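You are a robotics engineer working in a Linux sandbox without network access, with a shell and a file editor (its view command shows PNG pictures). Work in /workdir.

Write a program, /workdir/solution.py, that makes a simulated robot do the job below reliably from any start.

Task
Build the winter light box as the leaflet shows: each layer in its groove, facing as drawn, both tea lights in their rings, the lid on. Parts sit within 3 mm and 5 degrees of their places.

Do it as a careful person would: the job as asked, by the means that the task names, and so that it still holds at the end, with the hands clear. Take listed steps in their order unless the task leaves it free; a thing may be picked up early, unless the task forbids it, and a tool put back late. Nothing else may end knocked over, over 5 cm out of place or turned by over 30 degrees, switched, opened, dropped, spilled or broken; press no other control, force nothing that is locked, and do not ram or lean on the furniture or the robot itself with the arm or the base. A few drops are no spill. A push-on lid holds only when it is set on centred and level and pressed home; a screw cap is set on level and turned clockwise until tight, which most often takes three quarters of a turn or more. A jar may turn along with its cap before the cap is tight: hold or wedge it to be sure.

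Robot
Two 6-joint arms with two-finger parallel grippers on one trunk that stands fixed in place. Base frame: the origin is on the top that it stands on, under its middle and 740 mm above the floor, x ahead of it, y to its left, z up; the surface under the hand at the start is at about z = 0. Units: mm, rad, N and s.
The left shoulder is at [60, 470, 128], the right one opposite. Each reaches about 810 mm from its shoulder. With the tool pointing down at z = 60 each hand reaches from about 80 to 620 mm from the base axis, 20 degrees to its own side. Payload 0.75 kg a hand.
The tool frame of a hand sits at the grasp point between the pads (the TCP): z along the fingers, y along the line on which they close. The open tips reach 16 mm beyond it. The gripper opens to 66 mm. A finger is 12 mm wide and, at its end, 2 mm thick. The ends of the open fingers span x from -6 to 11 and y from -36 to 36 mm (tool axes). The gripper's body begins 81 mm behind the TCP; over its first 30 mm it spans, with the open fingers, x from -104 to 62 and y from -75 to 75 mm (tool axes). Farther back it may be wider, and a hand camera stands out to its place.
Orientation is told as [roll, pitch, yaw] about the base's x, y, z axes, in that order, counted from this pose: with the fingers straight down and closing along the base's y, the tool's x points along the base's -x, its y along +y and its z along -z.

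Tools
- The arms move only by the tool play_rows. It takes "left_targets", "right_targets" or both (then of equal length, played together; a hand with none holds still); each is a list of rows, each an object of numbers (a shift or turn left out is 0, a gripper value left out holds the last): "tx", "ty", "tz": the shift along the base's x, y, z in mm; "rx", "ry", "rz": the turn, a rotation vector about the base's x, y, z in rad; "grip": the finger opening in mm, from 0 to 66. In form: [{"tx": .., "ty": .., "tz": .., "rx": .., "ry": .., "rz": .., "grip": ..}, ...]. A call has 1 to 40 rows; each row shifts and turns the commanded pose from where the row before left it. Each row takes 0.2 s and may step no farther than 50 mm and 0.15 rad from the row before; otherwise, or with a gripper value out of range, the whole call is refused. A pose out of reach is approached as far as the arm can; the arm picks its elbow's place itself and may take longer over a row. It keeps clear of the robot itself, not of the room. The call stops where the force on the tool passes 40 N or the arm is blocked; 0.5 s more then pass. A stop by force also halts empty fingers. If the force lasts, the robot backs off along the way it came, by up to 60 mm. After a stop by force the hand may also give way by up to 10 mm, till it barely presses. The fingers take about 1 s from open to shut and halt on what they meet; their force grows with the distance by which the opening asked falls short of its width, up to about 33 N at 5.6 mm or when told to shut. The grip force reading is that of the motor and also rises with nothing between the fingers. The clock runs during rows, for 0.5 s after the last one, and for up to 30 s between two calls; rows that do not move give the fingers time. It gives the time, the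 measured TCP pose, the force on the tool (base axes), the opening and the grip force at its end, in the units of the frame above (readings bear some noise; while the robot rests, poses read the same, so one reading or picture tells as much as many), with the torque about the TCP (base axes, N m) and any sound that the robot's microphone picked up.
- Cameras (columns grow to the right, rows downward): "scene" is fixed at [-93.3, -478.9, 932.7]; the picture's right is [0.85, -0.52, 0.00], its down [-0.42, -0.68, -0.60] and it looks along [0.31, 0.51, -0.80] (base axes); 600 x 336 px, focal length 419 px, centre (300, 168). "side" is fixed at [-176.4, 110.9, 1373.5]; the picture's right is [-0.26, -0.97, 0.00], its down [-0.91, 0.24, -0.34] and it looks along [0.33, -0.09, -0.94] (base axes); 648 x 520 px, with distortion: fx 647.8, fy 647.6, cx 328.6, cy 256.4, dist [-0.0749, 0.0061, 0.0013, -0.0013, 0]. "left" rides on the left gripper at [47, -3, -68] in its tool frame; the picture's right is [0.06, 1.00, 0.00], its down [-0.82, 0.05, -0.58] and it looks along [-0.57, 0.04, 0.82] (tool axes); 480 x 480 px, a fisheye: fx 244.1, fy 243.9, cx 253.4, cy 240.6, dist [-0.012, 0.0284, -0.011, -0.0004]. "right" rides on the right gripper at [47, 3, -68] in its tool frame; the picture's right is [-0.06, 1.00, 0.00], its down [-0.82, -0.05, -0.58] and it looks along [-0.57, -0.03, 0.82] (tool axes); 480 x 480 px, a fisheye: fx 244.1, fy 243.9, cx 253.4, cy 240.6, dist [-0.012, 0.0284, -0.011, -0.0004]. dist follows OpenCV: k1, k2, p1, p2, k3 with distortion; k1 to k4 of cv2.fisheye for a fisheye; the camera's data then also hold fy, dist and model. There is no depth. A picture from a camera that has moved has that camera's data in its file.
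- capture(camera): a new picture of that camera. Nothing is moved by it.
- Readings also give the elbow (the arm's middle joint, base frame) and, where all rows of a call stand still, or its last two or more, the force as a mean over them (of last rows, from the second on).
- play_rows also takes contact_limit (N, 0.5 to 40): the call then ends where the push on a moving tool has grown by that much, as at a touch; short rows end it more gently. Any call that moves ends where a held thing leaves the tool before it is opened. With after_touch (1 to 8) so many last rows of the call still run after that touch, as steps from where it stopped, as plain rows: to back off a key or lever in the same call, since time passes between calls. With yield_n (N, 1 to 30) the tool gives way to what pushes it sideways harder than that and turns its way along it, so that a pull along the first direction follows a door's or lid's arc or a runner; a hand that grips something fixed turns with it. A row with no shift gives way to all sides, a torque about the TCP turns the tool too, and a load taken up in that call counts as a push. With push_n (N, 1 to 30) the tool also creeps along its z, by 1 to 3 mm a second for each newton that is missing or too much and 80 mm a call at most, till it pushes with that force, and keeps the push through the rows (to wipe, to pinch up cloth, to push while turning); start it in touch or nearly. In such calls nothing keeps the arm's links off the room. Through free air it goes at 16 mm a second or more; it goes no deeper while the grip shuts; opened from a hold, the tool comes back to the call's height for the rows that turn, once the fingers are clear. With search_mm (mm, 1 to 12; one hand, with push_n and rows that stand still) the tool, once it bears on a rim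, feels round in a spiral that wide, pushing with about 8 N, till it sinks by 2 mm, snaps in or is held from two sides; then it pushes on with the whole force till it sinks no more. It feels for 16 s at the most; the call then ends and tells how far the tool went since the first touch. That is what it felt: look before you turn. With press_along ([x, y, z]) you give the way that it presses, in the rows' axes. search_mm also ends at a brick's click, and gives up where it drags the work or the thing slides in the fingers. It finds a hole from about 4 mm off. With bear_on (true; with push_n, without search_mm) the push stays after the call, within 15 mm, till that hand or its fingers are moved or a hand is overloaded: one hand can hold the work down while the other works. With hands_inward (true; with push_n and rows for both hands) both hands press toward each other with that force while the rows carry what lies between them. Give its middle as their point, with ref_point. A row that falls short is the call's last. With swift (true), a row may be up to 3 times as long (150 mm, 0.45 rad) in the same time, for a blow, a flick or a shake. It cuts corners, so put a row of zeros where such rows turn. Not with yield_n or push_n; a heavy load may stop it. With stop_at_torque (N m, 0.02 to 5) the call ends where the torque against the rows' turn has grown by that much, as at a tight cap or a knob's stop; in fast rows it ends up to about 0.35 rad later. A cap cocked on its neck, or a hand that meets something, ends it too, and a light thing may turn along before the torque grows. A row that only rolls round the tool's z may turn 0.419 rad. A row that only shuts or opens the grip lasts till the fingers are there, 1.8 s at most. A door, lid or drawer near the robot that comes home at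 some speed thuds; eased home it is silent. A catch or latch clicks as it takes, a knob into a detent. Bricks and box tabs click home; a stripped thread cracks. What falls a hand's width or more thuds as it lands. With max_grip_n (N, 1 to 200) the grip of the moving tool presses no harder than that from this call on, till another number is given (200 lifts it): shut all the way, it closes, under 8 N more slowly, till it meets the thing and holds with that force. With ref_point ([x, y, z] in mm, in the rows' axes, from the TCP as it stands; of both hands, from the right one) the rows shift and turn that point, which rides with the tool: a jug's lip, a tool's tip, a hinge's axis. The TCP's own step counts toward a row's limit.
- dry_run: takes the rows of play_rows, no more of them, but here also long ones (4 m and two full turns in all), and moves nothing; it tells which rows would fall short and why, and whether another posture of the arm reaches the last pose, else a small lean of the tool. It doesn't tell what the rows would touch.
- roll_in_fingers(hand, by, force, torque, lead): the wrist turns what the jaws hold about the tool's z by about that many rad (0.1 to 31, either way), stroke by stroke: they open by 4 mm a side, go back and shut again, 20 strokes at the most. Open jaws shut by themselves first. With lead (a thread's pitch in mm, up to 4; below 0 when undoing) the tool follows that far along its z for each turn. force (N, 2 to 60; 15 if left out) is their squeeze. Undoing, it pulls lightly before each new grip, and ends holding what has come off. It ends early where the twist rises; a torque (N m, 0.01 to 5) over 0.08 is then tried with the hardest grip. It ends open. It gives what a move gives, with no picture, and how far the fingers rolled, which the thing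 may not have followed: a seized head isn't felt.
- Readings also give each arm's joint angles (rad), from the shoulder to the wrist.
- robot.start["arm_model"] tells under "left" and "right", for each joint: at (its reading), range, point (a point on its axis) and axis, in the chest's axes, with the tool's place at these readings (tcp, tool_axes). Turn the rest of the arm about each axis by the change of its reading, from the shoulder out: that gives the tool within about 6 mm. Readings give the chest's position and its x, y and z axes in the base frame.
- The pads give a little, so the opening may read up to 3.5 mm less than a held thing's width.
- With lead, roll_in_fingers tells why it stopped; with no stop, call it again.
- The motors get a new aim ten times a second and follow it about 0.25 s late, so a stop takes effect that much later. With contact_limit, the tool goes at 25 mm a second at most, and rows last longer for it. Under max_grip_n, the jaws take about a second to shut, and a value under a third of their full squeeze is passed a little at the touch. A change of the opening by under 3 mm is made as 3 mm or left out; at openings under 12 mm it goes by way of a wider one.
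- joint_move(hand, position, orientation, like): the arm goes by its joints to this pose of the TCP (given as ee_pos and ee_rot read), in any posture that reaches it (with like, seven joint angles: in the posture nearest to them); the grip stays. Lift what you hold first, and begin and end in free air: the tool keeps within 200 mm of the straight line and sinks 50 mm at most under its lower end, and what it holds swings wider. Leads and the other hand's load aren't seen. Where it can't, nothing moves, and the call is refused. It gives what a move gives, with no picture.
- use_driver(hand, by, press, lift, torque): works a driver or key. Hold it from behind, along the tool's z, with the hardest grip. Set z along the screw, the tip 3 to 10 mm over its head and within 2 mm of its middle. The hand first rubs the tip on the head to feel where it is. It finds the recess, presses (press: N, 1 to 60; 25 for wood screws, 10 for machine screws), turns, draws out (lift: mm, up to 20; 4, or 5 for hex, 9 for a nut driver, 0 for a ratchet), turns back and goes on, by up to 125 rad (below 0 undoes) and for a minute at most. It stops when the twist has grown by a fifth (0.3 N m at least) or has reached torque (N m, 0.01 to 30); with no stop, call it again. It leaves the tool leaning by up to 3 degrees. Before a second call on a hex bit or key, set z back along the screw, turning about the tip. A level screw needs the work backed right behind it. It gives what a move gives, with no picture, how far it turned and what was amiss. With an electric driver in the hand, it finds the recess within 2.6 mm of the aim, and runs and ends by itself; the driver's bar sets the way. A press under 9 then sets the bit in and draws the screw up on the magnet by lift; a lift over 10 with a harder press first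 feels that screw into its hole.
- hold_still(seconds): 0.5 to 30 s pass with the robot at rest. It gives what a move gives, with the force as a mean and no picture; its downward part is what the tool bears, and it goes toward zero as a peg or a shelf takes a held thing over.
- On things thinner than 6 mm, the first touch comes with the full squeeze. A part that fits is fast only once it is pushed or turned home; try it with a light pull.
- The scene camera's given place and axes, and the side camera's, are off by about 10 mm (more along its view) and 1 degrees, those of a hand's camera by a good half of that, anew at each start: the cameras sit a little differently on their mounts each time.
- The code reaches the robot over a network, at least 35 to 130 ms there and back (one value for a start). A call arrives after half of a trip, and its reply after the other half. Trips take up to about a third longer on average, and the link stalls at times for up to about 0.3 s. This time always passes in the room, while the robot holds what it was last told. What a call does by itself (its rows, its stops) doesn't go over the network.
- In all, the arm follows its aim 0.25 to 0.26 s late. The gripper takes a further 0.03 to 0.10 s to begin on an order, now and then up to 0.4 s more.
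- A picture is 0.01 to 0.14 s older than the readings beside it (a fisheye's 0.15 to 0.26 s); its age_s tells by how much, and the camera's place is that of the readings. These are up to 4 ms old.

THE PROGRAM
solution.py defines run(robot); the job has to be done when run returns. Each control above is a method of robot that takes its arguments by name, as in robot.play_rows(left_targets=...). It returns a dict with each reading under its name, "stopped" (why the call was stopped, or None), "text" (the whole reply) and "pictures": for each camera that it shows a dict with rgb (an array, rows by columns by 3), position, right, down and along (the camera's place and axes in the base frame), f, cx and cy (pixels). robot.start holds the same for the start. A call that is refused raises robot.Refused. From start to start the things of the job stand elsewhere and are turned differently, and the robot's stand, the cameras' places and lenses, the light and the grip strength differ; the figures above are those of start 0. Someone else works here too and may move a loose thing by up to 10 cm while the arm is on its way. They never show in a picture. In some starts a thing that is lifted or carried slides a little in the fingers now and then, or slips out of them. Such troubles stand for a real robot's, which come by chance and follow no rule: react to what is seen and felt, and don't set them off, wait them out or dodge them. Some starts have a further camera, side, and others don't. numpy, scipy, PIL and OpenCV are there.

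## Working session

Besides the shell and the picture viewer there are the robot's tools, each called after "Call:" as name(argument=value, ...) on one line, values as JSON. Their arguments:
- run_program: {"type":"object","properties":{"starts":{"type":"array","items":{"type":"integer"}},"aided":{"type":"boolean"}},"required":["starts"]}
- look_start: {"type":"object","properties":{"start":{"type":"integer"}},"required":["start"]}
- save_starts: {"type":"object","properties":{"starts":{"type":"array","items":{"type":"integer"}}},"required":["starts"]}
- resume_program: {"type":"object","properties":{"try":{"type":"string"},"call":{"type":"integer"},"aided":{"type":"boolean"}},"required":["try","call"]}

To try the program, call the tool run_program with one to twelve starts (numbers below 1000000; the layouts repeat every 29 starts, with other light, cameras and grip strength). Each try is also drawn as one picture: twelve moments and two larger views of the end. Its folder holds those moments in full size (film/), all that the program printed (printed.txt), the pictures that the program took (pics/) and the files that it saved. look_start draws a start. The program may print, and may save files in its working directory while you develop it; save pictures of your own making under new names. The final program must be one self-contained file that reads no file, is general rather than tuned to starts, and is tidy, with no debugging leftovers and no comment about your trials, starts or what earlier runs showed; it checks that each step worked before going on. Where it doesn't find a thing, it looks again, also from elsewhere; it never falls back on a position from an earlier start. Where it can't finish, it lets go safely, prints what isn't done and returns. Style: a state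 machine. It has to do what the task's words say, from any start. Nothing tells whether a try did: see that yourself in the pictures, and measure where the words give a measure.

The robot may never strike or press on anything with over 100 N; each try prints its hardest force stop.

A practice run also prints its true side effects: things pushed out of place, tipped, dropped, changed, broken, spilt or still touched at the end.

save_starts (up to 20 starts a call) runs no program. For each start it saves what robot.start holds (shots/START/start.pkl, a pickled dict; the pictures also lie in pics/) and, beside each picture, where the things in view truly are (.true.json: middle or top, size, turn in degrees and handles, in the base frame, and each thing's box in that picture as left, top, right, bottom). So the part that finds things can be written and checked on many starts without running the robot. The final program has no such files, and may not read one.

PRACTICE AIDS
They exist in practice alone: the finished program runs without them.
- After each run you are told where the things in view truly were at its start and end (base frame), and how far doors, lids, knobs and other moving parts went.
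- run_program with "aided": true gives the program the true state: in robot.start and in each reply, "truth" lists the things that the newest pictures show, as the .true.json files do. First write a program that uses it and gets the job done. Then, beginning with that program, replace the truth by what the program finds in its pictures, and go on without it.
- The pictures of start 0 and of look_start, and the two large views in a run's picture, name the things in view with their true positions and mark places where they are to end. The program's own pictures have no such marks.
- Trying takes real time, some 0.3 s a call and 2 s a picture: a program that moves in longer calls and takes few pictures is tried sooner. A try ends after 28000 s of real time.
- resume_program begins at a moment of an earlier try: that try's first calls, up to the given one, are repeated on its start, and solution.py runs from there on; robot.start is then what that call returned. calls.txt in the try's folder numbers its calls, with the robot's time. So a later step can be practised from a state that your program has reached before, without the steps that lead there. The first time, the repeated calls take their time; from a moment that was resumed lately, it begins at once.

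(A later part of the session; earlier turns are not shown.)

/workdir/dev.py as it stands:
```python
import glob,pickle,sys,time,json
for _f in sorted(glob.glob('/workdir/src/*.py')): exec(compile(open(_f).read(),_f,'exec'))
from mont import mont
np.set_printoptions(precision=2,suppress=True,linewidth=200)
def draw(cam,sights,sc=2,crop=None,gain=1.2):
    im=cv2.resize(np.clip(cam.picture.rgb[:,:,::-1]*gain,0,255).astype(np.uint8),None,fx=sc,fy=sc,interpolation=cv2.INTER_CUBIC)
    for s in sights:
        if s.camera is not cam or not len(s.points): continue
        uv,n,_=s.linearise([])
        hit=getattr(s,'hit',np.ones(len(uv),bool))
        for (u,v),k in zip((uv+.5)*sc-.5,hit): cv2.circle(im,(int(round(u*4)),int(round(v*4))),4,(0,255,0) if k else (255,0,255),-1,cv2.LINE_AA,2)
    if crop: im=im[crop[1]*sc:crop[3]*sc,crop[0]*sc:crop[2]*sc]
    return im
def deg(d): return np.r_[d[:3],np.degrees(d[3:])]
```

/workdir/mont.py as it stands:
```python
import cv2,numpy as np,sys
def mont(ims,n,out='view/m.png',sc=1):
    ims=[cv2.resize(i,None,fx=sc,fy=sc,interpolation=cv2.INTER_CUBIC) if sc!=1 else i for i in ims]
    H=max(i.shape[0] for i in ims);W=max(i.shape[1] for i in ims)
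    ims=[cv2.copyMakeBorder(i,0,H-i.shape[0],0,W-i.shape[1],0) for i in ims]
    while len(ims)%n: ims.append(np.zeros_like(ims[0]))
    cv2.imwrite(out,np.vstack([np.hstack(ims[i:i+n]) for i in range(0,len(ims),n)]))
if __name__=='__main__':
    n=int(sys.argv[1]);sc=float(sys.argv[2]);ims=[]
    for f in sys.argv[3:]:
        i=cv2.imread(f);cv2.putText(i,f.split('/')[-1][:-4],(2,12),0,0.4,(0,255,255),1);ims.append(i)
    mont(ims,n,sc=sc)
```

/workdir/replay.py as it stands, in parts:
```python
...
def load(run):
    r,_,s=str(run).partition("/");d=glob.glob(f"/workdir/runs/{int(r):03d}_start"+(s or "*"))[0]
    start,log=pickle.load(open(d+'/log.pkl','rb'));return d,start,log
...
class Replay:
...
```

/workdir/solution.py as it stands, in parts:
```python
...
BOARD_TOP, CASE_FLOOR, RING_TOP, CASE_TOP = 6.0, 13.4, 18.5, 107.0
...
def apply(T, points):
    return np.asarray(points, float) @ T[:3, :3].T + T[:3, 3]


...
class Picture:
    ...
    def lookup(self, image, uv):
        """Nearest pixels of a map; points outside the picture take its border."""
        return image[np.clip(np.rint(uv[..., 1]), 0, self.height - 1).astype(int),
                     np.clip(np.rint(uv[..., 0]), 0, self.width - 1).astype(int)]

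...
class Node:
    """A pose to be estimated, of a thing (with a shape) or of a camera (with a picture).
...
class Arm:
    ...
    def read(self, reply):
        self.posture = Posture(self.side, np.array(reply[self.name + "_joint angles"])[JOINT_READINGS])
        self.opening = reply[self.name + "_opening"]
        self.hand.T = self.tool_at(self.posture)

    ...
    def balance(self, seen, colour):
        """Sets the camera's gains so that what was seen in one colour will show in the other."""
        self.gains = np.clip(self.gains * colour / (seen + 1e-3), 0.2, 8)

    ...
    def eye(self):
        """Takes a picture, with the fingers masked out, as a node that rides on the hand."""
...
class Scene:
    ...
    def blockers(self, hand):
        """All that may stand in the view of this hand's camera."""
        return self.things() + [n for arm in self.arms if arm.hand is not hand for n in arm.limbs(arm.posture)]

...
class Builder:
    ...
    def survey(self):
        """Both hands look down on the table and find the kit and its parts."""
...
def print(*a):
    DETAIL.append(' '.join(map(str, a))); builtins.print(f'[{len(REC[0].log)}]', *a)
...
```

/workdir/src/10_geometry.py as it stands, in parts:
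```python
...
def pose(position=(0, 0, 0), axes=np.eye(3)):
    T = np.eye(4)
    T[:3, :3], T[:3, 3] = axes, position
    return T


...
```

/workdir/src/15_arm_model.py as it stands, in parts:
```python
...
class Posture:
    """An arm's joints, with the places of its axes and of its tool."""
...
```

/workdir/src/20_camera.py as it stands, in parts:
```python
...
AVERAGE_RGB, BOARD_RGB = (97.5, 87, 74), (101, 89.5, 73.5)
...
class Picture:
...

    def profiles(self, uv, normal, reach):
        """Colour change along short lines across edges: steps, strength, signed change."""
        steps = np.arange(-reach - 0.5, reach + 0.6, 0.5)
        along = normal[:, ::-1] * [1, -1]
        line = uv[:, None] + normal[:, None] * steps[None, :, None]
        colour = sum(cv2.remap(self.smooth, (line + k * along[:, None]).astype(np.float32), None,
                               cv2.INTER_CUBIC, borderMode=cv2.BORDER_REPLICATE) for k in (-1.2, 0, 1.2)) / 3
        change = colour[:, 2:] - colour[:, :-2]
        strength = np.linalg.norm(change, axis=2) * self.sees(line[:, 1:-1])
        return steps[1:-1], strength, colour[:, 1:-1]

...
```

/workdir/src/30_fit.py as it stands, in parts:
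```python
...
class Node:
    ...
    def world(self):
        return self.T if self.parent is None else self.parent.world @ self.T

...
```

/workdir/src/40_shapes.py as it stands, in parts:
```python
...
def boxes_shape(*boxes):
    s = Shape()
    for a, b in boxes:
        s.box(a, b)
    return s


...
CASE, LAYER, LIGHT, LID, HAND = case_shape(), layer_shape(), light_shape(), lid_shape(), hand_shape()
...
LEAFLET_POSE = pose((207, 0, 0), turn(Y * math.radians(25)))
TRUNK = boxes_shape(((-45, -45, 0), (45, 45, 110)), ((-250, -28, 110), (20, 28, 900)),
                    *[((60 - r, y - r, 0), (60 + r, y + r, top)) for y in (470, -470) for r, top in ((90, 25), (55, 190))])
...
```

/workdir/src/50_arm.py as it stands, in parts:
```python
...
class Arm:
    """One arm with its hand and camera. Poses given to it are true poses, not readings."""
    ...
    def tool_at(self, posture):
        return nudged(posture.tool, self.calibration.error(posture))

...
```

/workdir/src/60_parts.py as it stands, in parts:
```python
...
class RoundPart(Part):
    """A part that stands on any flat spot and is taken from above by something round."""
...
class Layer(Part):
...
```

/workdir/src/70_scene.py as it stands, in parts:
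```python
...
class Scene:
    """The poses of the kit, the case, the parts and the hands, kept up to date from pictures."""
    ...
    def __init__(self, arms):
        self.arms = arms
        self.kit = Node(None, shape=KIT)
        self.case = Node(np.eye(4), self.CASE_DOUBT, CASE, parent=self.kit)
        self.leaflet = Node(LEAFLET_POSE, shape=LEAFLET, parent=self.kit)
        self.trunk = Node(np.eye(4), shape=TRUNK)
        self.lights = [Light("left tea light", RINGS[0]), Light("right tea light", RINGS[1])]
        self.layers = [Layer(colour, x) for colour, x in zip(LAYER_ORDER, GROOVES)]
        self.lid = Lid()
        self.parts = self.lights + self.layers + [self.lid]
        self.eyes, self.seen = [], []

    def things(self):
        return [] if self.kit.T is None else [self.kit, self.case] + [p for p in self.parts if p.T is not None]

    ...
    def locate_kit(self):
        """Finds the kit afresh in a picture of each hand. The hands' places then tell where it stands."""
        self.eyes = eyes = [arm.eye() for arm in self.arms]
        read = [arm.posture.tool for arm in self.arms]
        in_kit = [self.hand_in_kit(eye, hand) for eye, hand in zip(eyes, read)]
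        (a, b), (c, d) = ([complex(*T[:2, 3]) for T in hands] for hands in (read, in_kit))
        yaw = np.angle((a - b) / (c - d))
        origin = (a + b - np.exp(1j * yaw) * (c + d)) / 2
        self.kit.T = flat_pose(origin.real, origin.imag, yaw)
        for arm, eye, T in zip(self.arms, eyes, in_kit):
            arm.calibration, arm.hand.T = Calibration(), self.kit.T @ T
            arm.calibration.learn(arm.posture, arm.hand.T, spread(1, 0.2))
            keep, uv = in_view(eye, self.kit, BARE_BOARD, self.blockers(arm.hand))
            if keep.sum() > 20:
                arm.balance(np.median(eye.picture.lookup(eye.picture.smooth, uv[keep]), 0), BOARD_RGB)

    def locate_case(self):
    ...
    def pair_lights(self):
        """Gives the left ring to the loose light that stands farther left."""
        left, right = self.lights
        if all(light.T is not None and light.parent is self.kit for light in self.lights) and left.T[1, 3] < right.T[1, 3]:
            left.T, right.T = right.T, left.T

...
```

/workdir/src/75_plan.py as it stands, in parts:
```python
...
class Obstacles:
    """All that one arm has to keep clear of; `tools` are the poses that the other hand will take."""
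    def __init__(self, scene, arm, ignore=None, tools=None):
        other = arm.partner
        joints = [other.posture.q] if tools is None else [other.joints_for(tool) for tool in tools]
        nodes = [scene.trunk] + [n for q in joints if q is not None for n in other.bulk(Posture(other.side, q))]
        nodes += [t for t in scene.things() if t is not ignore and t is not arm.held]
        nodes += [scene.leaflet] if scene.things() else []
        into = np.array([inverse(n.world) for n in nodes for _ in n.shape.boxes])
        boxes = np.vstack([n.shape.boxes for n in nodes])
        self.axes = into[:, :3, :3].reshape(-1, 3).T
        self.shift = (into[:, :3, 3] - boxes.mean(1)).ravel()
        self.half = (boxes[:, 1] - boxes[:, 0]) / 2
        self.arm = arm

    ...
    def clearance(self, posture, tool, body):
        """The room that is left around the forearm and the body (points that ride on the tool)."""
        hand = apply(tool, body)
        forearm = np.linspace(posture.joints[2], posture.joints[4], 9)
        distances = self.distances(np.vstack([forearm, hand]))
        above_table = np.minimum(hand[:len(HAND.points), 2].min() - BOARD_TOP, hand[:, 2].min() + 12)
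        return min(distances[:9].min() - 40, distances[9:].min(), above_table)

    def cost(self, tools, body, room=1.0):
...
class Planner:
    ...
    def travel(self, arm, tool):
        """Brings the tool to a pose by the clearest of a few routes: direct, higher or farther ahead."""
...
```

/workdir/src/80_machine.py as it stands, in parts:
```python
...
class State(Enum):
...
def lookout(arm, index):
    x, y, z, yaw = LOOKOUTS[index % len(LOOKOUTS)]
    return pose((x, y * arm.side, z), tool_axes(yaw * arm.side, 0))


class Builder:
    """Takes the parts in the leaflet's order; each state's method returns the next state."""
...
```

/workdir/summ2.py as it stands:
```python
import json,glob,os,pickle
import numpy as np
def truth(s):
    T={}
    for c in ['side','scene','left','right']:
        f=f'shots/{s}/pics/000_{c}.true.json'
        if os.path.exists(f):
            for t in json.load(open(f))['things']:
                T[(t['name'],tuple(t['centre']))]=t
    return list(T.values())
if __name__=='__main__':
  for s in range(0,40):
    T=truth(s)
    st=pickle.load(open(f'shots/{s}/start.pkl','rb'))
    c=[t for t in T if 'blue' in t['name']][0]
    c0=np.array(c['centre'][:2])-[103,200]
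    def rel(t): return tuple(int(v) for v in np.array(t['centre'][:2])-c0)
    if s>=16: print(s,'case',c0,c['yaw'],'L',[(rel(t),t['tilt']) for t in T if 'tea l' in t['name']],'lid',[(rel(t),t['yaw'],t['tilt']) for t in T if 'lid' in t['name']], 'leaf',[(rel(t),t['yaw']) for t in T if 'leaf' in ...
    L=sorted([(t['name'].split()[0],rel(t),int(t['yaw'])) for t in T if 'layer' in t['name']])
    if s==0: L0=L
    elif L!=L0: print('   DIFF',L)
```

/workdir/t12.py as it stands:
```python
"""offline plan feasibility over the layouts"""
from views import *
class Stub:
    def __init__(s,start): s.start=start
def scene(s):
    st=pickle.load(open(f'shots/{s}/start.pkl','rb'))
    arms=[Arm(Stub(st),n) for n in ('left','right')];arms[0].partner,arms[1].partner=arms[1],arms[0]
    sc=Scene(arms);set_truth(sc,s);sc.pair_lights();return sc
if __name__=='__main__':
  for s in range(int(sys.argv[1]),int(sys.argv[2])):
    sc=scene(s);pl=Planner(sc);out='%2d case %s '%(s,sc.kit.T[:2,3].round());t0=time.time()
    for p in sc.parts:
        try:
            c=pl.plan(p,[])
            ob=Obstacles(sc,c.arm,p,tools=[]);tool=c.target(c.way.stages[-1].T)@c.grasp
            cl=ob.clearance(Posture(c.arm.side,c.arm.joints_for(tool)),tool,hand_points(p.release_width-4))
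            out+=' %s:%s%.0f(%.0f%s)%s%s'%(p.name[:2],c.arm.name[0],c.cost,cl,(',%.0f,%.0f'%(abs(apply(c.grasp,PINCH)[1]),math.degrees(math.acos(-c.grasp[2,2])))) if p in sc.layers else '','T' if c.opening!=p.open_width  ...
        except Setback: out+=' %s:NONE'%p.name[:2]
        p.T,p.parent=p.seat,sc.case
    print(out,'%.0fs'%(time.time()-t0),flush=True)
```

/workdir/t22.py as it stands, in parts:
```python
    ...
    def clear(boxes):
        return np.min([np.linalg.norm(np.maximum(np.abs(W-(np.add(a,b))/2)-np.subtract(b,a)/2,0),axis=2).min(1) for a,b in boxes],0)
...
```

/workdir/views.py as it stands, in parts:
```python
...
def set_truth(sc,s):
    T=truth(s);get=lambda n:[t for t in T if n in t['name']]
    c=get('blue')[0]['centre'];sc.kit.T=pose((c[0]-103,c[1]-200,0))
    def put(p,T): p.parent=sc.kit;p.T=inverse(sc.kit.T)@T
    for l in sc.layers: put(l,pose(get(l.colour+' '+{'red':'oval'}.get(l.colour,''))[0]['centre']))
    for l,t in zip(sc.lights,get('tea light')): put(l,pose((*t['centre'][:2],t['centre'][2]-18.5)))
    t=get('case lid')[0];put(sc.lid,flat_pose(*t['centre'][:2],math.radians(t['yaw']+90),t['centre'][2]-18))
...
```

View /workdir/view/m.png

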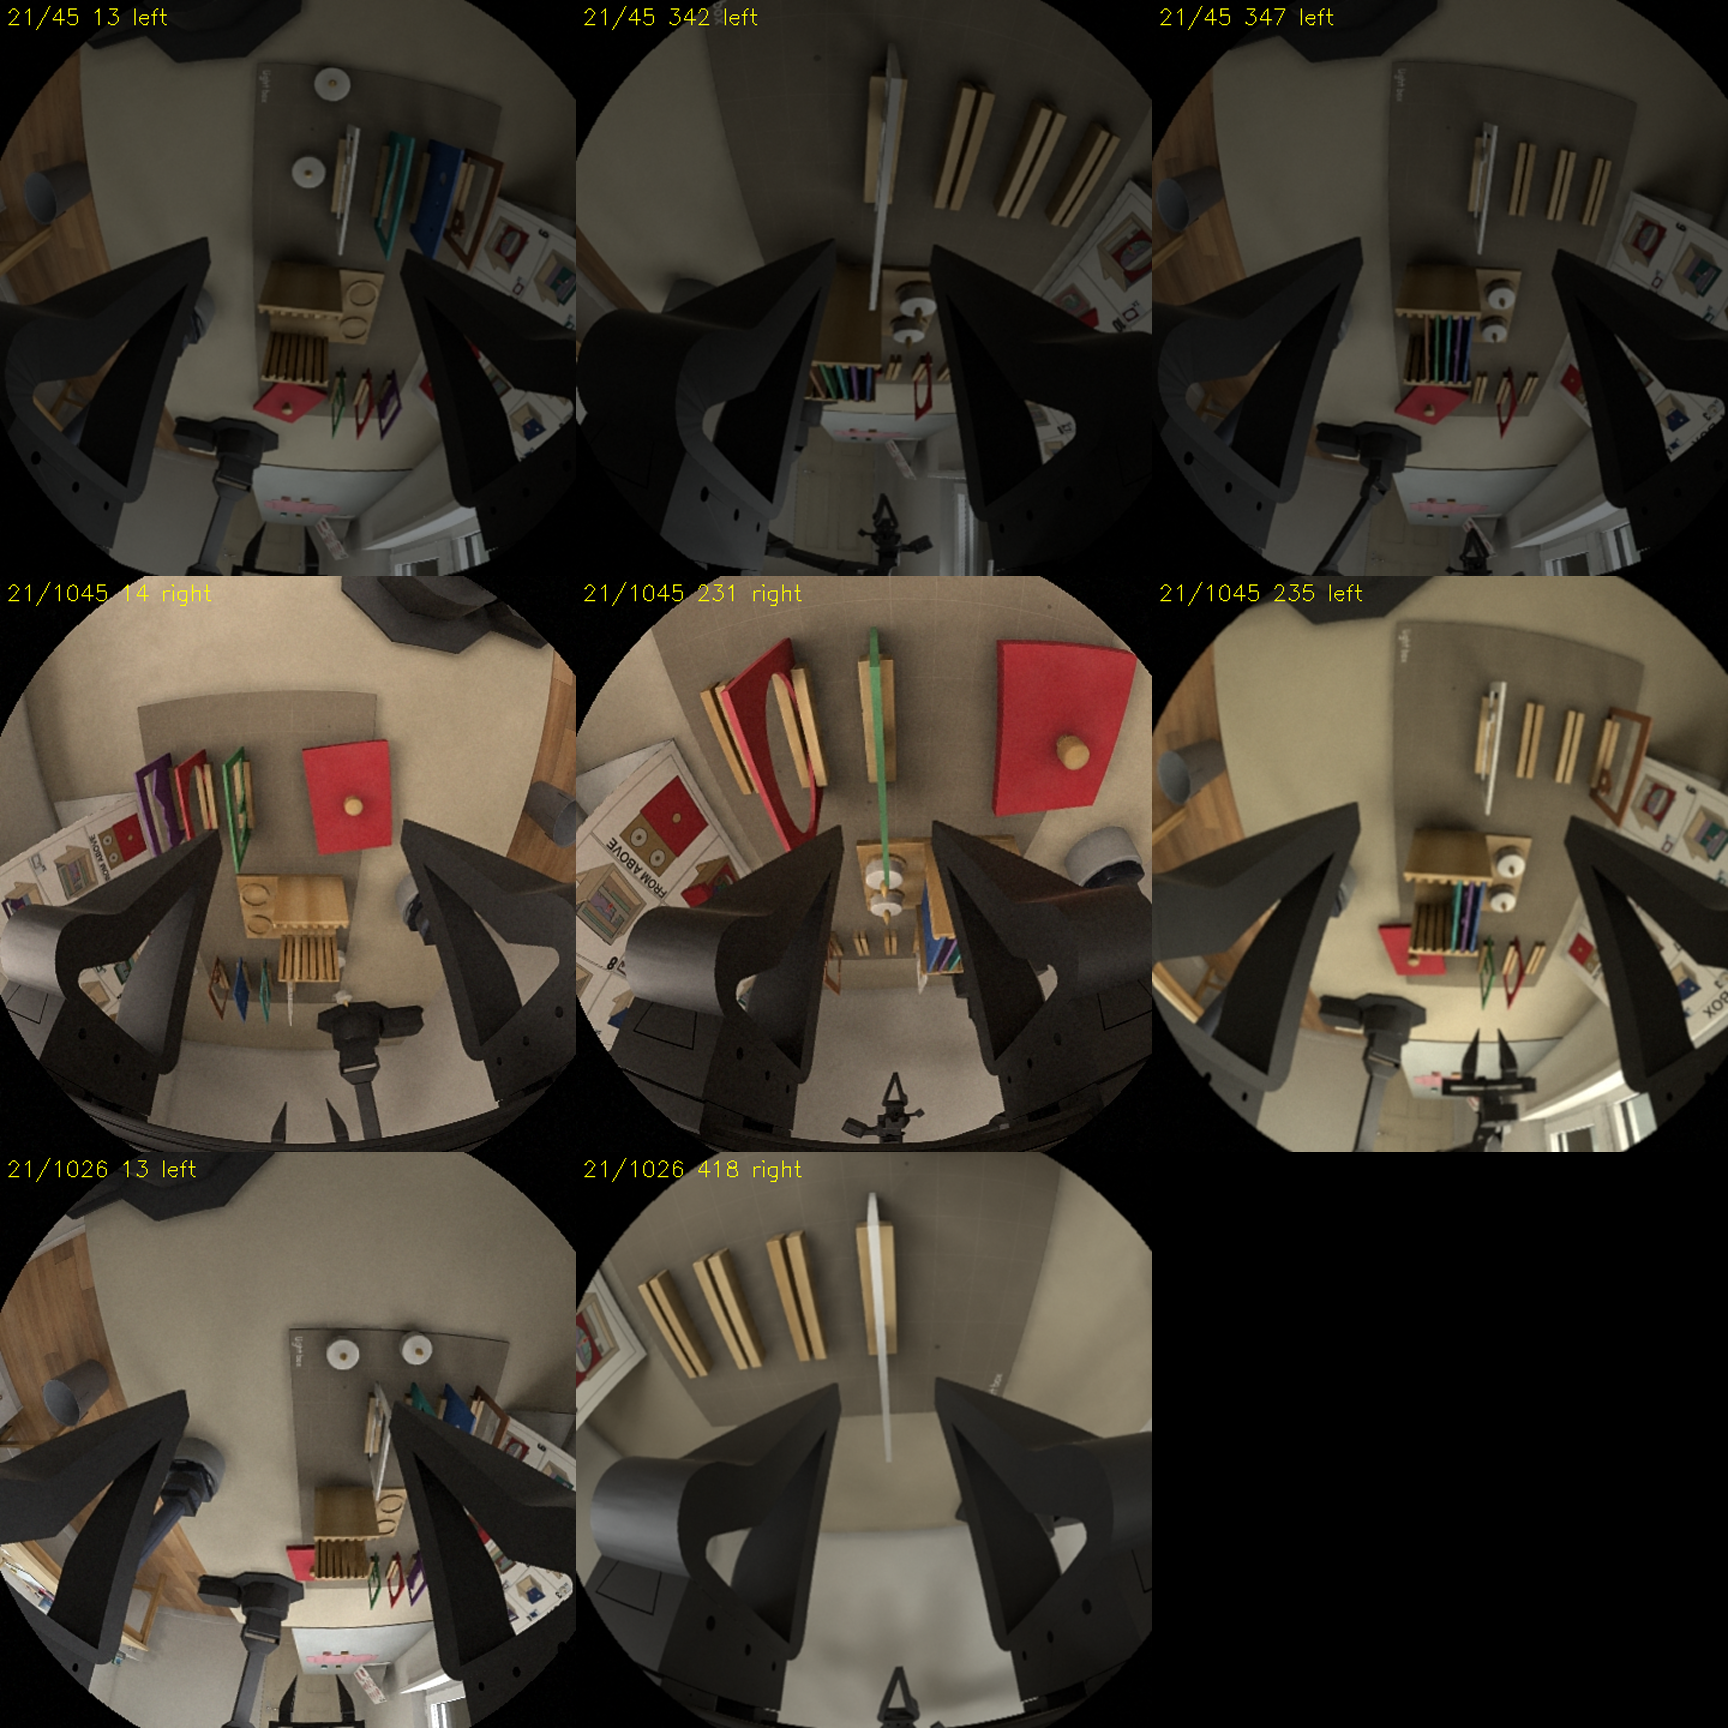

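```bash
cd /workdir && cat > t31.py <<'E'
import sys,numpy as np,cv2
from replay import *
np.set_printoptions(precision=2,suppress=True,linewidth=200)
for run,N in (('21/45',95),('21/1045',90),('21/1026',420)):
    d,start,log=load(run);G={'__name__':'sol'};exec(compile(open(d+'/solution.py').read(),'s','exec'),G)
    G['note']=lambda *a:None;G['print']=lambda *a:None
    rows=[]
    def hook(sc,n,part):
        for e in sc.eyes:
            arm=[a for a in sc.arms if a.hand is e.parent][0]
            keep,uv=G['in_view'](e,sc.kit,G['BARE_BOARD'],sc.blockers(e.parent))
            if keep.sum()>10: rows.append((arm.name,n,keep.sum(),arm.gains,np.median(e.picture.lookup(e.picture.tints,uv[keep]),0)))
    G['HOOK'][0]=hook
    try: G['run'](Replay(start,log,N))
    except End: pass
    for s in ('left','right'):
        R=[r for r in rows if r[0]==s]
        print(run,s,R[0][3])
        for r in R[::max(1,len(R)//8)]: print('   ',r[1],r[2],r[4])
E
python t31.py 2>&1 | cut -c1-200
```

```text
21/45 left [1.99 2.18 2.04]
    14 91 [-0.01 -0.23  0.69]
    21 23 [-0.01 -0.24  0.66]
    27 25 [-0.01 -0.24  0.67]
    35 16 [-0.01 -0.23  0.69]
    50 59 [-0.01 -0.23  0.69]
    62 18 [-0.02 -0.23  0.69]
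    69 26 [-0.01 -0.23  0.69]
    75 20 [-0.01 -0.24  0.68]
    83 31 [-0.01 -0.23  0.69]
    91 45 [-0.01 -0.22  0.72]
21/45 right [1.1 1.2 1.2]
    14 97 [ 0.03 -0.17  0.7 ]
    35 37 [ 0.03 -0.17  0.71]
    38 37 [ 0.03 -0.17  0.7 ]
    41 33 [ 0.03 -0.17  0.7 ]
    46 35 [ 0.02 -0.17  0.7 ]
    69 45 [ 0.03 -0.17  0.69]
    72 39 [ 0.03 -0.17  0.69]
    75 38 [ 0.03 -0.17  0.7 ]
    78 37 [ 0.03 -0.17  0.69]
    83 55 [ 0.03 -0.17  0.69]
21/1045 left [1.02 1.07 1.15]
    14 105 [ 0.07 -0.18  0.69]
    21 23 [ 0.06 -0.18  0.71]
    29 36 [ 0.07 -0.18  0.69]
    33 27 [ 0.06 -0.18  0.7 ]
    37 25 [ 0.06 -0.18  0.71]
    41 23 [ 0.06 -0.18  0.71]
    50 25 [ 0.06 -0.18  0.69]
    57 15 [ 0.06 -0.19  0.68]
    83 45 [ 0.07 -0.18  0.71]
    89 20 [ 0.06 -0.18  0.7 ]
21/1045 right [1.11 1.42 1.41]
    14 83 [-0.06 -0.21  0.71]
    65 42 [-0.06 -0.22  0.67]
    68 42 [-0.06 -0.22  0.67]
    71 42 [-0.06 -0.22  0.68]
    76 42 [-0.07 -0.22  0.69]
21/1026 left [1.12 1.19 1.14]
    14 67 [ 0.04 -0.18  0.7 ]
    64 41 [ 0.04 -0.18  0.69]
    120 17 [ 0.04 -0.17  0.7 ]
    176 33 [ 0.04 -0.18  0.7 ]
    234 32 [ 0.04 -0.17  0.7 ]
    274 40 [ 0.04 -0.18  0.71]
    331 33 [ 0.04 -0.18  0.72]
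    372 40 [ 0.04 -0.18  0.69]
    407 28 [ 0.04 -0.17  0.72]
21/1026 right [1.04 1.18 1.06]
    14 84 [-0.04 -0.25  0.72]
    75 21 [-0.03 -0.26  0.65]
    145 35 [-0.04 -0.26  0.7 ]
    197 18 [-0.04 -0.26  0.69]
    237 41 [-0.04 -0.26  0.72]
    289 32 [-0.04 -0.26  0.68]
    326 44 [-0.04 -0.26  0.71]
    380 21 [-0.04 -0.26  0.7 ]
    412 21 [-0.04 -0.26  0.7 ]
```

```bash
cd /workdir && cp -r src old/src_v5 && python - <<'E'
import re
def sub(f,a,b,n=1):
    s=open(f).read();assert s.count(a)>=1,(f,a);open(f,'w').write(s.replace(a,b))
sub('src/70_scene.py','''            if keep.sum() > 20:
                arm.balance(np.median(eye.picture.lookup(eye.picture.smooth, uv[keep]), 0), BOARD_RGB)
''','''            if keep.sum() > 20:
                arm.balance(eye.picture.usual_colour(uv[keep]), BOARD_RGB)
''')
sub('src/20_camera.py','''    def profiles(self, uv, normal, reach):''','''    def usual_colour(self, uv):
        """The colour that most of these pixels have, however they are lit."""
        colours = self.lookup(self.smooth, uv) + 1e-3
        levels = colours.mean(1, keepdims=True)
        return np.median(colours / levels, 0) * np.median(levels)

    def profiles(self, uv, normal, reach):''')
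sub('src/40_shapes.py','''TRUNK = boxes_shape(''','''WALLS = boxes_shape(((-900, 705, 0), (900, 900, 1500)), ((340, -900, 0), (900, 900, 1500)))
TRUNK = boxes_shape(''')
sub('src/70_scene.py','''        self.trunk = Node(np.eye(4), shape=TRUNK)
''','''        self.walls = Node(np.eye(4), shape=WALLS, parent=self.kit)
        self.trunk = Node(np.eye(4), shape=TRUNK)
''')
sub('src/75_plan.py','''        nodes += [scene.leaflet] if scene.things() else []''','''        nodes += [scene.leaflet, scene.walls] if scene.things() else []''')
sub('src/75_plan.py','''        """The room that is left around the forearm and the body (points that ride on the tool)."""
        hand = apply(tool, body)
        forearm = np.linspace(posture.joints[2], posture.joints[4], 9)
        distances = self.distances(np.vstack([forearm, hand]))
        above_table = np.minimum(hand[:len(HAND.points), 2].min() - BOARD_TOP, hand[:, 2].min() + 12)
        return min(distances[:9].min() - 40, distances[9:].min(), above_table)
''','''        """The room that is left around the elbow, the forearm and the body (points that ride on the tool)."""
        hand = apply(tool, body)
        forearm = np.linspace(posture.joints[2], posture.joints[4], 9)
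        distances = self.distances(np.vstack([forearm, hand]))
        above_table = np.minimum(hand[:len(HAND.points), 2].min() - BOARD_TOP, hand[:, 2].min() + 12)
        return min(distances[0] - 75, distances[:9].min() - 40, distances[9:].min(), above_table)
''')
E
cat build.py; python build.py; cat > t32.py <<'E'
"""survey replay with the current code: board tint after the balance, and colour margins of the parts"""
import sys,glob,numpy as np,cv2
from replay import *
np.set_printoptions(precision=2,suppress=True,linewidth=200)
for d in sorted(glob.glob('runs/01[56]_*')+glob.glob('runs/021_*'))[int(sys.argv[1])::2]:
    run=d[5:8]+'/'+d.split('start')[1];_,start,log=load(run)
    G={'__name__':'sol'};exec(compile(open('solution.py').read(),'s','exec'),G)
    G['note']=lambda *a:None;G['print']=lambda *a:None
    rec=G['REC'][0]=G['Recorder'](Replay(start,log,30));b=G['Builder'](rec)
    try: b.survey()
    except (End,G['Setback']) as e: print(run,'no',e);continue
    sc=b.scene;out=run
    for e in sc.eyes:
        keep,uv=G['in_view'](e,sc.kit,G['BARE_BOARD'],sc.blockers(e.parent))
        out+=' '+str(np.median(e.picture.lookup(e.picture.tints,uv[keep]),0))
    for p in sc.layers:
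        if p.T is None: out+=' NONE';continue
        T=[]
        for e in sc.eyes:
            keep,uv=G['in_view'](e,p,G['grid']([0],range(-58,59,4),[46]),sc.blockers(e.parent));T.extend(e.picture.lookup(e.picture.tints,uv[keep]))
        L={c:G['likeness'](np.array(T),c).mean() for c in G['LAYER_ORDER']+['board']};o=max((c for c in L if c!=p.colour),key=L.get)
        out+=f' {p.colour[:2]}{L[p.colour]:.2f}/{o[:2]}{L[o]:.2f}'
    print(out,[p.name for p in sc.parts if p.T is None],flush=True)
E
(python t32.py 0 > /tmp/a.txt 2>&1 & python t32.py 1 > /tmp/b.txt 2>&1; wait); cat /tmp/a.txt /tmp/b.txt | sort | cut -c1-220
```

```text
import glob,sys
s='\n\n'.join(open(f).read() for f in sorted(glob.glob('/workdir/src/*.py')))
if 'final' not in sys.argv: s+=open('/workdir/devtail.py').read()
for a in sys.argv[1:]:
    if a.endswith('.py'): s+='\n'+open(a).read()
open('/workdir/solution.py','w').write(s);compile(s,'solution.py','exec');print(len(s.split('\n')),'lines')
1802 lines
015/10 [ 0.1  -0.17  0.68] [ 0.1  -0.17  0.69] bl0.67/te0.17 pu0.70/bl0.16 te0.75/gr0.23 gr0.58/te0.24 br0.76/re0.13 wh0.93/bl0.15 re0.58/pu0.11 []
015/12 [ 0.1  -0.17  0.69] [ 0.1  -0.17  0.69] bl0.73/te0.16 pu0.68/bl0.16 te0.66/gr0.23 gr0.65/te0.22 br0.70/re0.13 wh0.91/pu0.15 re0.64/pu0.11 []
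015/14 [ 0.1  -0.17  0.71] [ 0.1  -0.18  0.7 ] bl0.64/pu0.17 pu0.69/bl0.15 te0.74/gr0.24 gr0.63/te0.23 br0.72/re0.14 wh0.84/pu0.14 re0.66/pu0.09 []
015/15 [ 0.1  -0.18  0.7 ] [ 0.1  -0.18  0.69] bl0.72/te0.16 pu0.60/bl0.16 te0.70/gr0.24 gr0.64/te0.23 br0.80/re0.14 wh0.91/pu0.14 re0.57/pu0.12 []
015/25 [ 0.1  -0.18  0.7 ] [ 0.11 -0.17  0.71] bl0.68/pu0.17 pu0.65/bl0.16 te0.71/gr0.24 gr0.60/te0.24 br0.76/re0.13 wh0.89/bl0.14 re0.54/pu0.11 ['right tea light']
015/28 [ 0.11 -0.17  0.69] [ 0.09 -0.17  0.72] bl0.81/te0.16 pu0.66/re0.15 te0.69/gr0.20 gr0.70/te0.21 br0.84/re0.15 wh0.88/pu0.14 re0.54/pu0.09 []
015/8 [ 0.11 -0.17  0.69] [ 0.1  -0.18  0.69] bl0.62/pu0.17 pu0.62/bl0.14 te0.75/gr0.27 gr0.66/te0.22 br0.78/re0.13 wh0.92/bl0.15 re0.53/pu0.10 []
015/9 [ 0.11 -0.18  0.7 ] [ 0.11 -0.18  0.7 ] bl0.70/te0.16 pu0.67/bl0.16 te0.65/gr0.24 gr0.66/te0.23 br0.76/re0.14 wh0.82/pu0.14 re0.56/pu0.11 []
016/45 no 
016/46 [ 0.1  -0.18  0.71] [ 0.1  -0.18  0.7 ] bl0.66/te0.17 pu0.66/bl0.15 te0.75/gr0.24 gr0.61/te0.23 br0.68/re0.13 wh0.83/pu0.14 re0.55/pu0.11 []
016/47 [ 0.1  -0.17  0.71] [ 0.1  -0.18  0.7 ] bl0.67/pu0.17 pu0.57/bl0.14 te0.71/gr0.29 gr0.61/te0.21 br0.78/re0.13 wh0.89/pu0.14 re0.47/pu0.11 []
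016/48 [ 0.11 -0.17  0.7 ] [ 0.1  -0.17  0.69] bl0.52/pu0.18 pu0.53/bl0.14 te0.67/gr0.26 gr0.58/te0.20 br0.71/re0.13 wh0.81/bl0.14 re0.52/pu0.11 []
016/49 [ 0.1  -0.17  0.68] [ 0.1  -0.17  0.68] bl0.59/pu0.18 pu0.63/bl0.16 te0.71/gr0.24 gr0.60/te0.24 br0.75/re0.13 wh0.89/bl0.14 re0.56/pu0.12 []
016/51 [ 0.1  -0.18  0.7 ] [ 0.11 -0.18  0.69] bl0.70/te0.17 pu0.65/bl0.16 te0.75/gr0.23 gr0.64/te0.23 br0.72/re0.14 wh0.87/pu0.15 re0.53/br0.13 []
016/52 [ 0.1  -0.17  0.69] [ 0.1  -0.17  0.7 ] bl0.60/pu0.17 pu0.63/re0.15 te0.62/gr0.21 gr0.70/te0.21 br0.68/re0.15 wh0.84/pu0.14 re0.53/pu0.09 []
016/53 [ 0.11 -0.17  0.7 ] [ 0.1  -0.17  0.69] bl0.67/pu0.17 pu0.58/bl0.15 te0.78/gr0.23 gr0.58/te0.24 br0.73/re0.14 wh0.95/bl0.15 re0.53/pu0.11 []
016/55 [ 0.1  -0.17  0.68] [ 0.1  -0.17  0.71] bl0.64/pu0.17 pu0.49/bl0.14 te0.74/gr0.28 gr0.56/te0.20 br0.77/re0.13 wh0.91/bl0.14 re0.44/pu0.12 []
016/56 [ 0.11 -0.17  0.7 ] [ 0.1  -0.17  0.68] bl0.72/te0.16 pu0.62/re0.15 te0.64/gr0.20 gr0.55/te0.19 br0.75/re0.15 wh0.79/bo0.14 re0.47/pu0.10 []
021/1005 [ 0.1  -0.17  0.69] [ 0.11 -0.17  0.7 ] bl0.57/pu0.18 pu0.56/bl0.15 te0.68/gr0.25 gr0.71/te0.21 br0.75/re0.13 wh0.84/bl0.14 re0.54/pu0.10 []
021/1018 [ 0.11 -0.17  0.69] [ 0.1  -0.17  0.7 ] bl0.77/te0.17 pu0.68/bl0.15 te0.72/gr0.24 gr0.64/te0.24 br0.80/re0.14 wh0.89/bl0.15 re0.61/pu0.10 []
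021/1024 [ 0.11 -0.17  0.71] [ 0.11 -0.17  0.7 ] bl0.60/pu0.18 pu0.60/bl0.16 te0.64/gr0.23 gr0.65/te0.23 br0.59/re0.13 wh0.85/pu0.15 re0.49/pu0.12 []
021/1026 [ 0.1  -0.17  0.7 ] [ 0.1  -0.17  0.71] bl0.72/te0.17 pu0.65/bl0.14 te0.75/gr0.27 gr0.63/te0.22 br0.63/bo0.13 wh0.87/pu0.14 re0.47/pu0.11 []
021/1045 [ 0.1  -0.18  0.69] [ 0.1  -0.17  0.7 ] bl0.64/pu0.18 pu0.73/bl0.16 te0.74/gr0.23 gr0.63/te0.24 br0.69/re0.13 wh0.91/bl0.15 re0.55/pu0.11 []
021/1046 [ 0.11 -0.17  0.69] [ 0.1  -0.17  0.7 ] bl0.56/pu0.18 pu0.67/bl0.16 te0.71/gr0.24 gr0.61/te0.24 br0.76/re0.13 wh0.95/bl0.15 re0.59/pu0.11 []
021/1049 [ 0.1  -0.17  0.7 ] [ 0.1  -0.17  0.69] bl0.68/pu0.17 pu0.69/bl0.14 te0.81/gr0.24 gr0.69/te0.22 br0.77/re0.13 wh0.88/bl0.15 re0.54/pu0.10 []
021/1052 [ 0.1  -0.17  0.68] [ 0.1  -0.18  0.68] bl0.68/te0.18 pu0.60/bl0.15 te0.80/gr0.24 gr0.64/te0.22 br0.70/re0.13 wh0.82/pu0.14 re0.50/pu0.11 []
021/1056 [ 0.1  -0.18  0.71] [ 0.1  -0.17  0.7 ] bl0.70/te0.17 pu0.60/bl0.16 te0.63/gr0.23 gr0.66/te0.21 br0.75/re0.13 wh0.84/bl0.14 re0.59/pu0.11 []
021/45 [ 0.11 -0.18  0.69] [ 0.1  -0.17  0.7 ] bl0.73/te0.16 pu0.72/bl0.16 te0.64/gr0.22 gr0.72/te0.25 br0.80/re0.14 wh0.84/bl0.15 re0.62/pu0.11 []
DIVERGED at 12 play_rows ['left_targets'] capture ['camera']
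```

```bash
cd /workdir && cat views.py | head -60; cat > t33.py <<'E'
"""kinematic rehearsal of whole jobs: t33.py a b [seed]  (seed>0 displaces the lights and the lid at random)"""
from t12 import *
import builtins
G=Builder.__init__.__globals__
G['note']=lambda *a:None
MSG=[]
G['print']=lambda *a:MSG.append(' '.join(map(str,a)))
class Rec: log=[];t=0
G['REC'][0]=Rec
class R(Stub):
    class Refused(Exception): pass
def rehearse(s,seed):
    st=pickle.load(open(f'shots/{s}/start.pkl','rb'));b=Builder(R(st));sc=b.scene;MSG.clear()
    set_truth(sc,s);sc.pair_lights();kit=sc.kit.T;worst=[999,'']
    if seed:
        rng=np.random.default_rng(seed*1000+s)
        for p in sc.lights+[sc.lid]:
            T0=p.T
            for _ in range(200):
                a=rng.uniform(0,7);r=rng.uniform(40,100);p.T=pose((r*np.cos(a),r*np.sin(a),0))@T0
                if Obstacles(sc,sc.arms[0],p,tools=[]).distances(apply(p.world,p.shape.points)).min()>12 and p.world[0,3]>40: break
            else: p.T=T0
    def follow(self,path,pace,**k):
        for q in path:
            self.posture=Posture(self.side,q);self.hand.T=self.tool_at(self.posture)
            c=kit[1,3]+646-self.posture.joints[2][1]
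            if c<worst[0]: worst[:]=c,b.part.name if b.part else ''
    def play(self,rows,**k):
        g=rows[0]['grip'];self.opening=g if g else sum(b.part.widths)/2
    Arm.follow,Arm.play=follow,play
    Scene.look=lambda *a,**k:1.0;Scene.look_at=lambda *a:True;Scene.find_loose_parts=lambda s:None;Scene.gone=lambda *a:False
    Layer.has_colour=RoundPart.has_colour=lambda *a:True
    plans=[];f=b.planner.plan
    def plan(part,failed):
        c=f(part,failed);plans.append('%s:%s%.0f%s%s'%(part.name[:2],c.arm.name[0],c.cost,'T' if c.opening!=part.open_width else '','R' if c.frame is sc.kit else ''));return c
    b.planner.plan=plan
    w=b.planner.watch_pose
    def watch_pose(*a):
        r=w(*a)
        if r is None: plans.append('(nowatch)')
        return r
    b.planner.watch_pose=watch_pose
    def survey():
        for arm in b.arms: b.planner.travel(arm,lookout(arm,0))
        return State.CHOOSE
    b.survey=survey;loose=[p.world[:2,3].round().astype(int).tolist() for p in sc.lights+[sc.lid]]
    b.run()
    builtins.print(s,kit[:2,3].round(),loose,'wall %.0f %s'%tuple(worst),' '.join(plans[:16]),list(dict.fromkeys(MSG))[:4] if MSG!=['The light box is built.'] else 'OK',flush=True)
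for s in range(int(sys.argv[1]),int(sys.argv[2])): rehearse(s,int(sys.argv[3]) if len(sys.argv)>3 else 0)
E
time (python t33.py 0 15 > /tmp/a.txt 2>&1 & python t33.py 15 29 > /tmp/b.txt 2>&1; wait); cat /tmp/a.txt /tmp/b.txt | cut -c1-330
```

```text
"""views.pkl: for run 11, every lookout picture with its posture, mount and truth-based fit"""
from dev import *
from replay import load,decode
from summ2 import truth
class Stub:
    def __init__(s,start): s.start=start
def arm_at(start,log,name):
    """yields (arm, n) with the arm set to each lookout"""
    stub=Stub(start);arm=Arm(stub,name);arm.partner=arm
    idx=[i for i,(n,k,o) in enumerate(log) if n=='capture' and k['camera']==name]
    seq=iter([log[i-1][2] for i in idx[:2]]);caps=iter(idx[:2])
    stub.play_rows=lambda **k: next(seq);stub.capture=lambda **k: decode(log[next(caps)][2])
    arm.find_mount()
    return arm,idx[1:]
def set_truth(sc,s):
    T=truth(s);get=lambda n:[t for t in T if n in t['name']]
    c=get('blue')[0]['centre'];sc.kit.T=pose((c[0]-103,c[1]-200,0))
    def put(p,T): p.parent=sc.kit;p.T=inverse(sc.kit.T)@T
    for l in sc.layers: put(l,pose(get(l.colour+' '+{'red':'oval'}.get(l.colour,''))[0]['centre']))
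    for l,t in zip(sc.lights,get('tea light')): put(l,pose((*t['centre'][:2],t['centre'][2]-18.5)))
    t=get('case lid')[0];put(sc.lid,flat_pose(*t['centre'][:2],math.radians(t['yaw']+90),t['centre'][2]-18))
STARTS=[0,1,3,4,6,7,8,9,11,12,13,15]
if __name__=='__main__':
  out=[]
  for s in STARTS:
    d,start,log=load(f'11/{s}')
    arms,idxs=zip(*[arm_at(start,log,n) for n in ('left','right')])
    sc=Scene(list(arms));set_truth(sc,s)
    for k in range(4):
        for arm,idx in zip(arms,idxs):
            i=idx[k];[a.read(log[i-1][2]) for a in arms];arm.robot.capture=lambda **kw: decode(log[i][2])
            sc.look([arm]);e=sc.eyes[0]
            sup=support(sc.seen,[sc.kit,sc.case])
            def samp(th,pts):
                keep,uv=in_view(e,th,np.array(pts,float),sc.blockers(arm.hand))
                return e.picture.lookup(e.picture.smooth,uv[keep])
            C={'median':np.median(e.picture.smooth[:200][e.picture.usable[:200]>0],0)[None]}
            C['board']=samp(sc.kit,[(x,y,6) for x in (-90,-40,175) for y in range(-300,301,30)])
            C['table']=samp(sc.kit,[(x,y,0) for x in (-130,) for y in range(-300,301,30)]+[(x,y,0) for x in range(-100,180,30) for y in (350,-350)])
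            C['wood']=samp(sc.case,[(x,y,13.6) for x in range(-70,80,14) for y in range(-50,51,14)]+[(x,y,z) for x in range(-70,10,14) for y in (-70.3,70.3) for z in range(25,100,14)])
            for l in sc.layers: C[l.colour]=samp(l,[(0,y,46) for y in range(-58,59,4)])
            C['light']=np.vstack([samp(l,[(12*np.cos(a),12*np.sin(a),17.8) for a in np.arange(12)*np.pi/6]) for l in sc.lights])
            C['lid']=samp(sc.lid,[(x,y,13) for x in (-40,-20,20,40) for y in range(-60,61,20)])
            out.append((s,k,arm.name,sup,C))
    print(s,np.round([o[3] for o in out[-8:]],2))
  pickle.dump(out,open('colours.pkl','wb'))
Traceback (most recent call last):
  File "/workdir/t33.py", line 9, in <module>
    G['REC'][0]=Rec
    ~^^^^^^^
KeyError: 'REC'
Traceback (most recent call last):
  File "/workdir/t33.py", line 9, in <module>
    G['REC'][0]=Rec
    ~^^^^^^^
KeyError: 'REC'
real	0m0.583s
user	0m0.955s
sys	0m0.041s
```

```bash
cd /workdir && cat dev.py; sed -i "/^class Rec: log/d; /^G\['REC'\]\[0\]=Rec/d" t33.py; time (python t33.py 0 15 > /tmp/a.txt 2>&1 & python t33.py 15 29 > /tmp/b.txt 2>&1; wait); cat /tmp/a.txt /tmp/b.txt | cut -c1-330
```

```text
import glob,pickle,sys,time,json
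for _f in sorted(glob.glob('/workdir/src/*.py')): exec(compile(open(_f).read(),_f,'exec'))
from mont import mont
np.set_printoptions(precision=2,suppress=True,linewidth=200)
def draw(cam,sights,sc=2,crop=None,gain=1.2):
    im=cv2.resize(np.clip(cam.picture.rgb[:,:,::-1]*gain,0,255).astype(np.uint8),None,fx=sc,fy=sc,interpolation=cv2.INTER_CUBIC)
    for s in sights:
        if s.camera is not cam or not len(s.points): continue
        uv,n,_=s.linearise([])
        hit=getattr(s,'hit',np.ones(len(uv),bool))
        for (u,v),k in zip((uv+.5)*sc-.5,hit): cv2.circle(im,(int(round(u*4)),int(round(v*4))),4,(0,255,0) if k else (255,0,255),-1,cv2.LINE_AA,2)
    if crop: im=im[crop[1]*sc:crop[3]*sc,crop[0]*sc:crop[2]*sc]
    return im
def deg(d): return np.r_[d[:3],np.degrees(d[3:])]
0 [225.  30.] [[126, 328], [170, 249], [165, -243]] wall 121 left tea light le:l9 (nowatch) ri:l6 bl:l7 pu:r10 te:l10 gr:r10 br:l10 wh:l10 re:r10 li:r5 OK
1 [225.  30.] [[105, 315], [139, 160], [142, -163]] wall 129 left tea light le:l8 (nowatch) ri:l6 bl:l7 pu:r10 te:l10 gr:r10 br:l10 wh:l10 re:r10 li:r5 OK
2 [225. -20.] [[180, 185], [185, 112], [174, -253]] wall 127  le:l6 (nowatch) ri:l11 bl:l7 pu:r10 te:l10 gr:r10 br:l10 wh:l10 re:r10 li:r5 OK
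3 [175. -20.] [[209, 289], [70, 103], [84, -179]] wall 103 white layer le:l6 (nowatch) ri:l6 bl:l7 pu:r10 te:l10 gr:r10 br:l10 wh:l10 re:r10 li:r5 OK
4 [175.  30.] [[177, 334], [106, 332], [107, -230]] wall 100 lid le:l8 (nowatch) ri:l14 bl:l7 pu:r10 te:l10 gr:r10 br:l10 wh:l10 re:r13 li:r6 OK
5 [275. -70.] [[173, 249], [172, 80], [188, -279]] wall 39 left tea light le:l7R le:r5 ri:r6 (nowatch) bl:l7 pu:r11 te:l10 gr:r10 br:l10 wh:l10 re:r10 li:r6 OK
6 [325. -20.] [[274, 281], [207, -158], [229, -300]] wall 112 left tea light le:l6R le:r7 ri:r5 (nowatch) bl:l7 pu:r10 te:l10 gr:r10 br:l10 wh:l10 re:r10 li:r5 OK
7 [275.  80.] [[221, 416], [194, 248], [195, -88]] wall 188 green layer le:l7 (nowatch) ri:l5 bl:l7 pu:r10 te:l11 gr:r10 br:l10 wh:l10 re:r10 li:l5 OK
8 [275. -70.] [[340, 244], [215, 61], [229, -328]] wall 77  le:l7R le:r5 ri:r9 (nowatch) bl:l7 pu:r11 te:l10 gr:r10 br:l10 wh:l10 re:r10 li:r5 OK
9 [225.  30.] [[167, 353], [104, 82], [206, -268]] wall 159 white layer le:l9 ri:r7 (nowatch) bl:l7 pu:r10 te:l10 gr:r10 br:l10 wh:l10 re:r10 li:r5 OK
10 [225. -20.] [[185, 300], [123, 169], [142, -220]] wall 100 left tea light le:l5 (nowatch) ri:l6 bl:l7 pu:r10 te:l10 gr:r10 br:l10 wh:l10 re:r10 li:r5 OK
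11 [ 275. -120.] [[322, 192], [232, 183], [192, -297]] wall 28  le:l9R le:r5 ri:l9R ri:r5 (nowatch) bl:l7 pu:r11 te:l13 gr:r11 br:l12 wh:r11 re:r11 li:r5 OK
12 [175.  30.] [[82, 215], [61, 142], [88, -231]] wall 123 white layer le:l5 (nowatch) ri:l5 bl:l7 pu:r10 te:l10 gr:r10 br:l10 wh:l10 re:r13 li:r5 OK
13 [275. -70.] [[190, 188], [228, -191], [215, -342]] wall 77 left tea light le:r7R (nowatch) le:r6 ri:r6 (nowatch) bl:l7 pu:r11 te:l10 gr:r10 br:l10 wh:l10 re:r10 li:r5 OK
14 [225. -20.] [[129, 213], [124, 110], [140, -263]] wall 122 lid le:l5 (nowatch) ri:l6 bl:l7 pu:r10 te:l10 gr:r10 br:l10 wh:l10 re:r10 li:r5 OK
15 [175. -20.] [[218, 283], [380, 262], [105, -269]] wall 103 white layer le:l7 ri:l8 bl:l7 pu:r10 te:l10 gr:r10 br:l10 wh:l10 re:r10 li:r5 OK
16 [225.  30.] [[204, 337], [187, 232], [182, -237]] wall 147 left tea light le:l5 (nowatch) ri:l7 bl:l7 pu:r10 te:l10 gr:r10 br:l10 wh:l10 re:r10 li:r5 OK
17 [225. -20.] [[274, 294], [110, 168], [144, -216]] wall 126 right tea light le:l5 (nowatch) ri:l6 bl:l7 pu:r10 te:l10 gr:r10 br:l10 wh:l10 re:r10 li:r5 OK
18 [275. -70.] [[344, 234], [214, 132], [213, -336]] wall 77  le:l7R le:r5 ri:r8 bl:l7 pu:r11 te:l10 gr:r10 br:l10 wh:l10 re:r10 li:r5 OK
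19 [275.  30.] [[217, 314], [174, 186], [169, -154]] wall 149 purple layer le:l5 (nowatch) ri:l6 bl:l7 pu:r10 te:l10 gr:r10 br:l10 wh:l10 re:r10 li:r6 OK
20 [225. -20.] [[119, 249], [155, 90], [168, -241]] wall 107 left tea light le:l5 (nowatch) ri:l7 bl:l7 pu:r10 te:l10 gr:r10 br:l10 wh:l10 re:r10 li:r5 OK
21 [325.  80.] [[209, 355], [209, 266], [241, -120]] wall 198 left tea light le:l5 (nowatch) ri:l5 bl:l7 pu:r12 te:l11 gr:r11 br:l11 wh:l11 re:r10 li:l6 OK
22 [225. -20.] [[186, 252], [189, 163], [128, -272]] wall 127  le:l6 (nowatch) ri:l7 bl:l7 pu:r10 te:l10 gr:r10 br:l10 wh:l10 re:r10 li:r5 OK
23 [325. -20.] [[228, 240], [245, 96], [284, -315]] wall 102 left tea light le:l6R le:r7 ri:l8 bl:l7 pu:r10 te:l10 gr:r10 br:l10 wh:l10 re:r10 li:r5 OK
24 [225. -20.] [[284, 287], [187, 105], [109, -251]] wall 127  le:l6 (nowatch) ri:l13 bl:l7 pu:r10 te:l10 gr:r10 br:l10 wh:l10 re:r10 li:r5 OK
25 [225. -20.] [[142, 318], [130, 137], [132, -306]] wall 69 lid le:l6 ri:l6 bl:l7 pu:r10 te:l10 gr:r10 br:l10 wh:l10 re:r10 li:r6 OK
26 [275. -70.] [[292, 240], [179, 93], [200, -285]] wall 77  le:l7R le:r5 ri:r7 bl:l7 pu:r11 te:l10 gr:r10 br:l10 wh:l10 re:r10 li:r5 OK
27 [325. -20.] [[263, 308], [211, 149], [290, -304]] wall 89 left tea light le:l6R le:r7 ri:l8 bl:l7 pu:r10 te:l10 gr:r10 br:l10 wh:l10 re:r10 li:r5 OK
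28 [325.  30.] [[283, 342], [206, 124], [252, -247]] wall 177  le:l5 (nowatch) ri:l7 bl:l7 pu:r10 te:l10 gr:r10 br:l10 wh:l10 re:r10 li:r5 OK
real	6m19.795s
user	12m14.980s
sys	0m0.231s
```

```bash
cd /workdir && (python t33.py 0 29 1 > /tmp/r1.txt 2>&1 &) ; python - <<'E'
import json,glob,collections
C=collections.Counter()
for f in glob.glob('/workdir/shots/*/pics/*.true.json'):
    for t in json.load(open(f))['things']:
        if 'layer' in t['name']: C[t['name'],t['yaw'],t['tilt']]+=1
print(sorted(C.items()))
E
ls pics view | head -50; tail -5 runs/021_start1049/printed.txt
```

```text
[(('blue sky layer', -90.0, 0), 480), (('brown cottage layer', -90.0, 0), 480), (('green fir layer', -90.0, 0), 480), (('purple mountain layer', -90.0, 0), 480), (('red oval layer', -90.0, 0), 480), (('teal hill layer', -90.0, 0), 480), (('white snowman layer', -90.0, 0), 480)]
pics:

view:
R.npy
a.png
keep_15_9.pkl
keep_16_53.pkl
keep_16_55.pkl
keep_16_56.pkl
m.png
m2.png
[495] >> stops so far: 1
[496] >> hardest press of base, trunk or arm so far: 31 N
[496] >> stops so far: 1
[498] The light box is built.
[498] cpu 126 t 843
```

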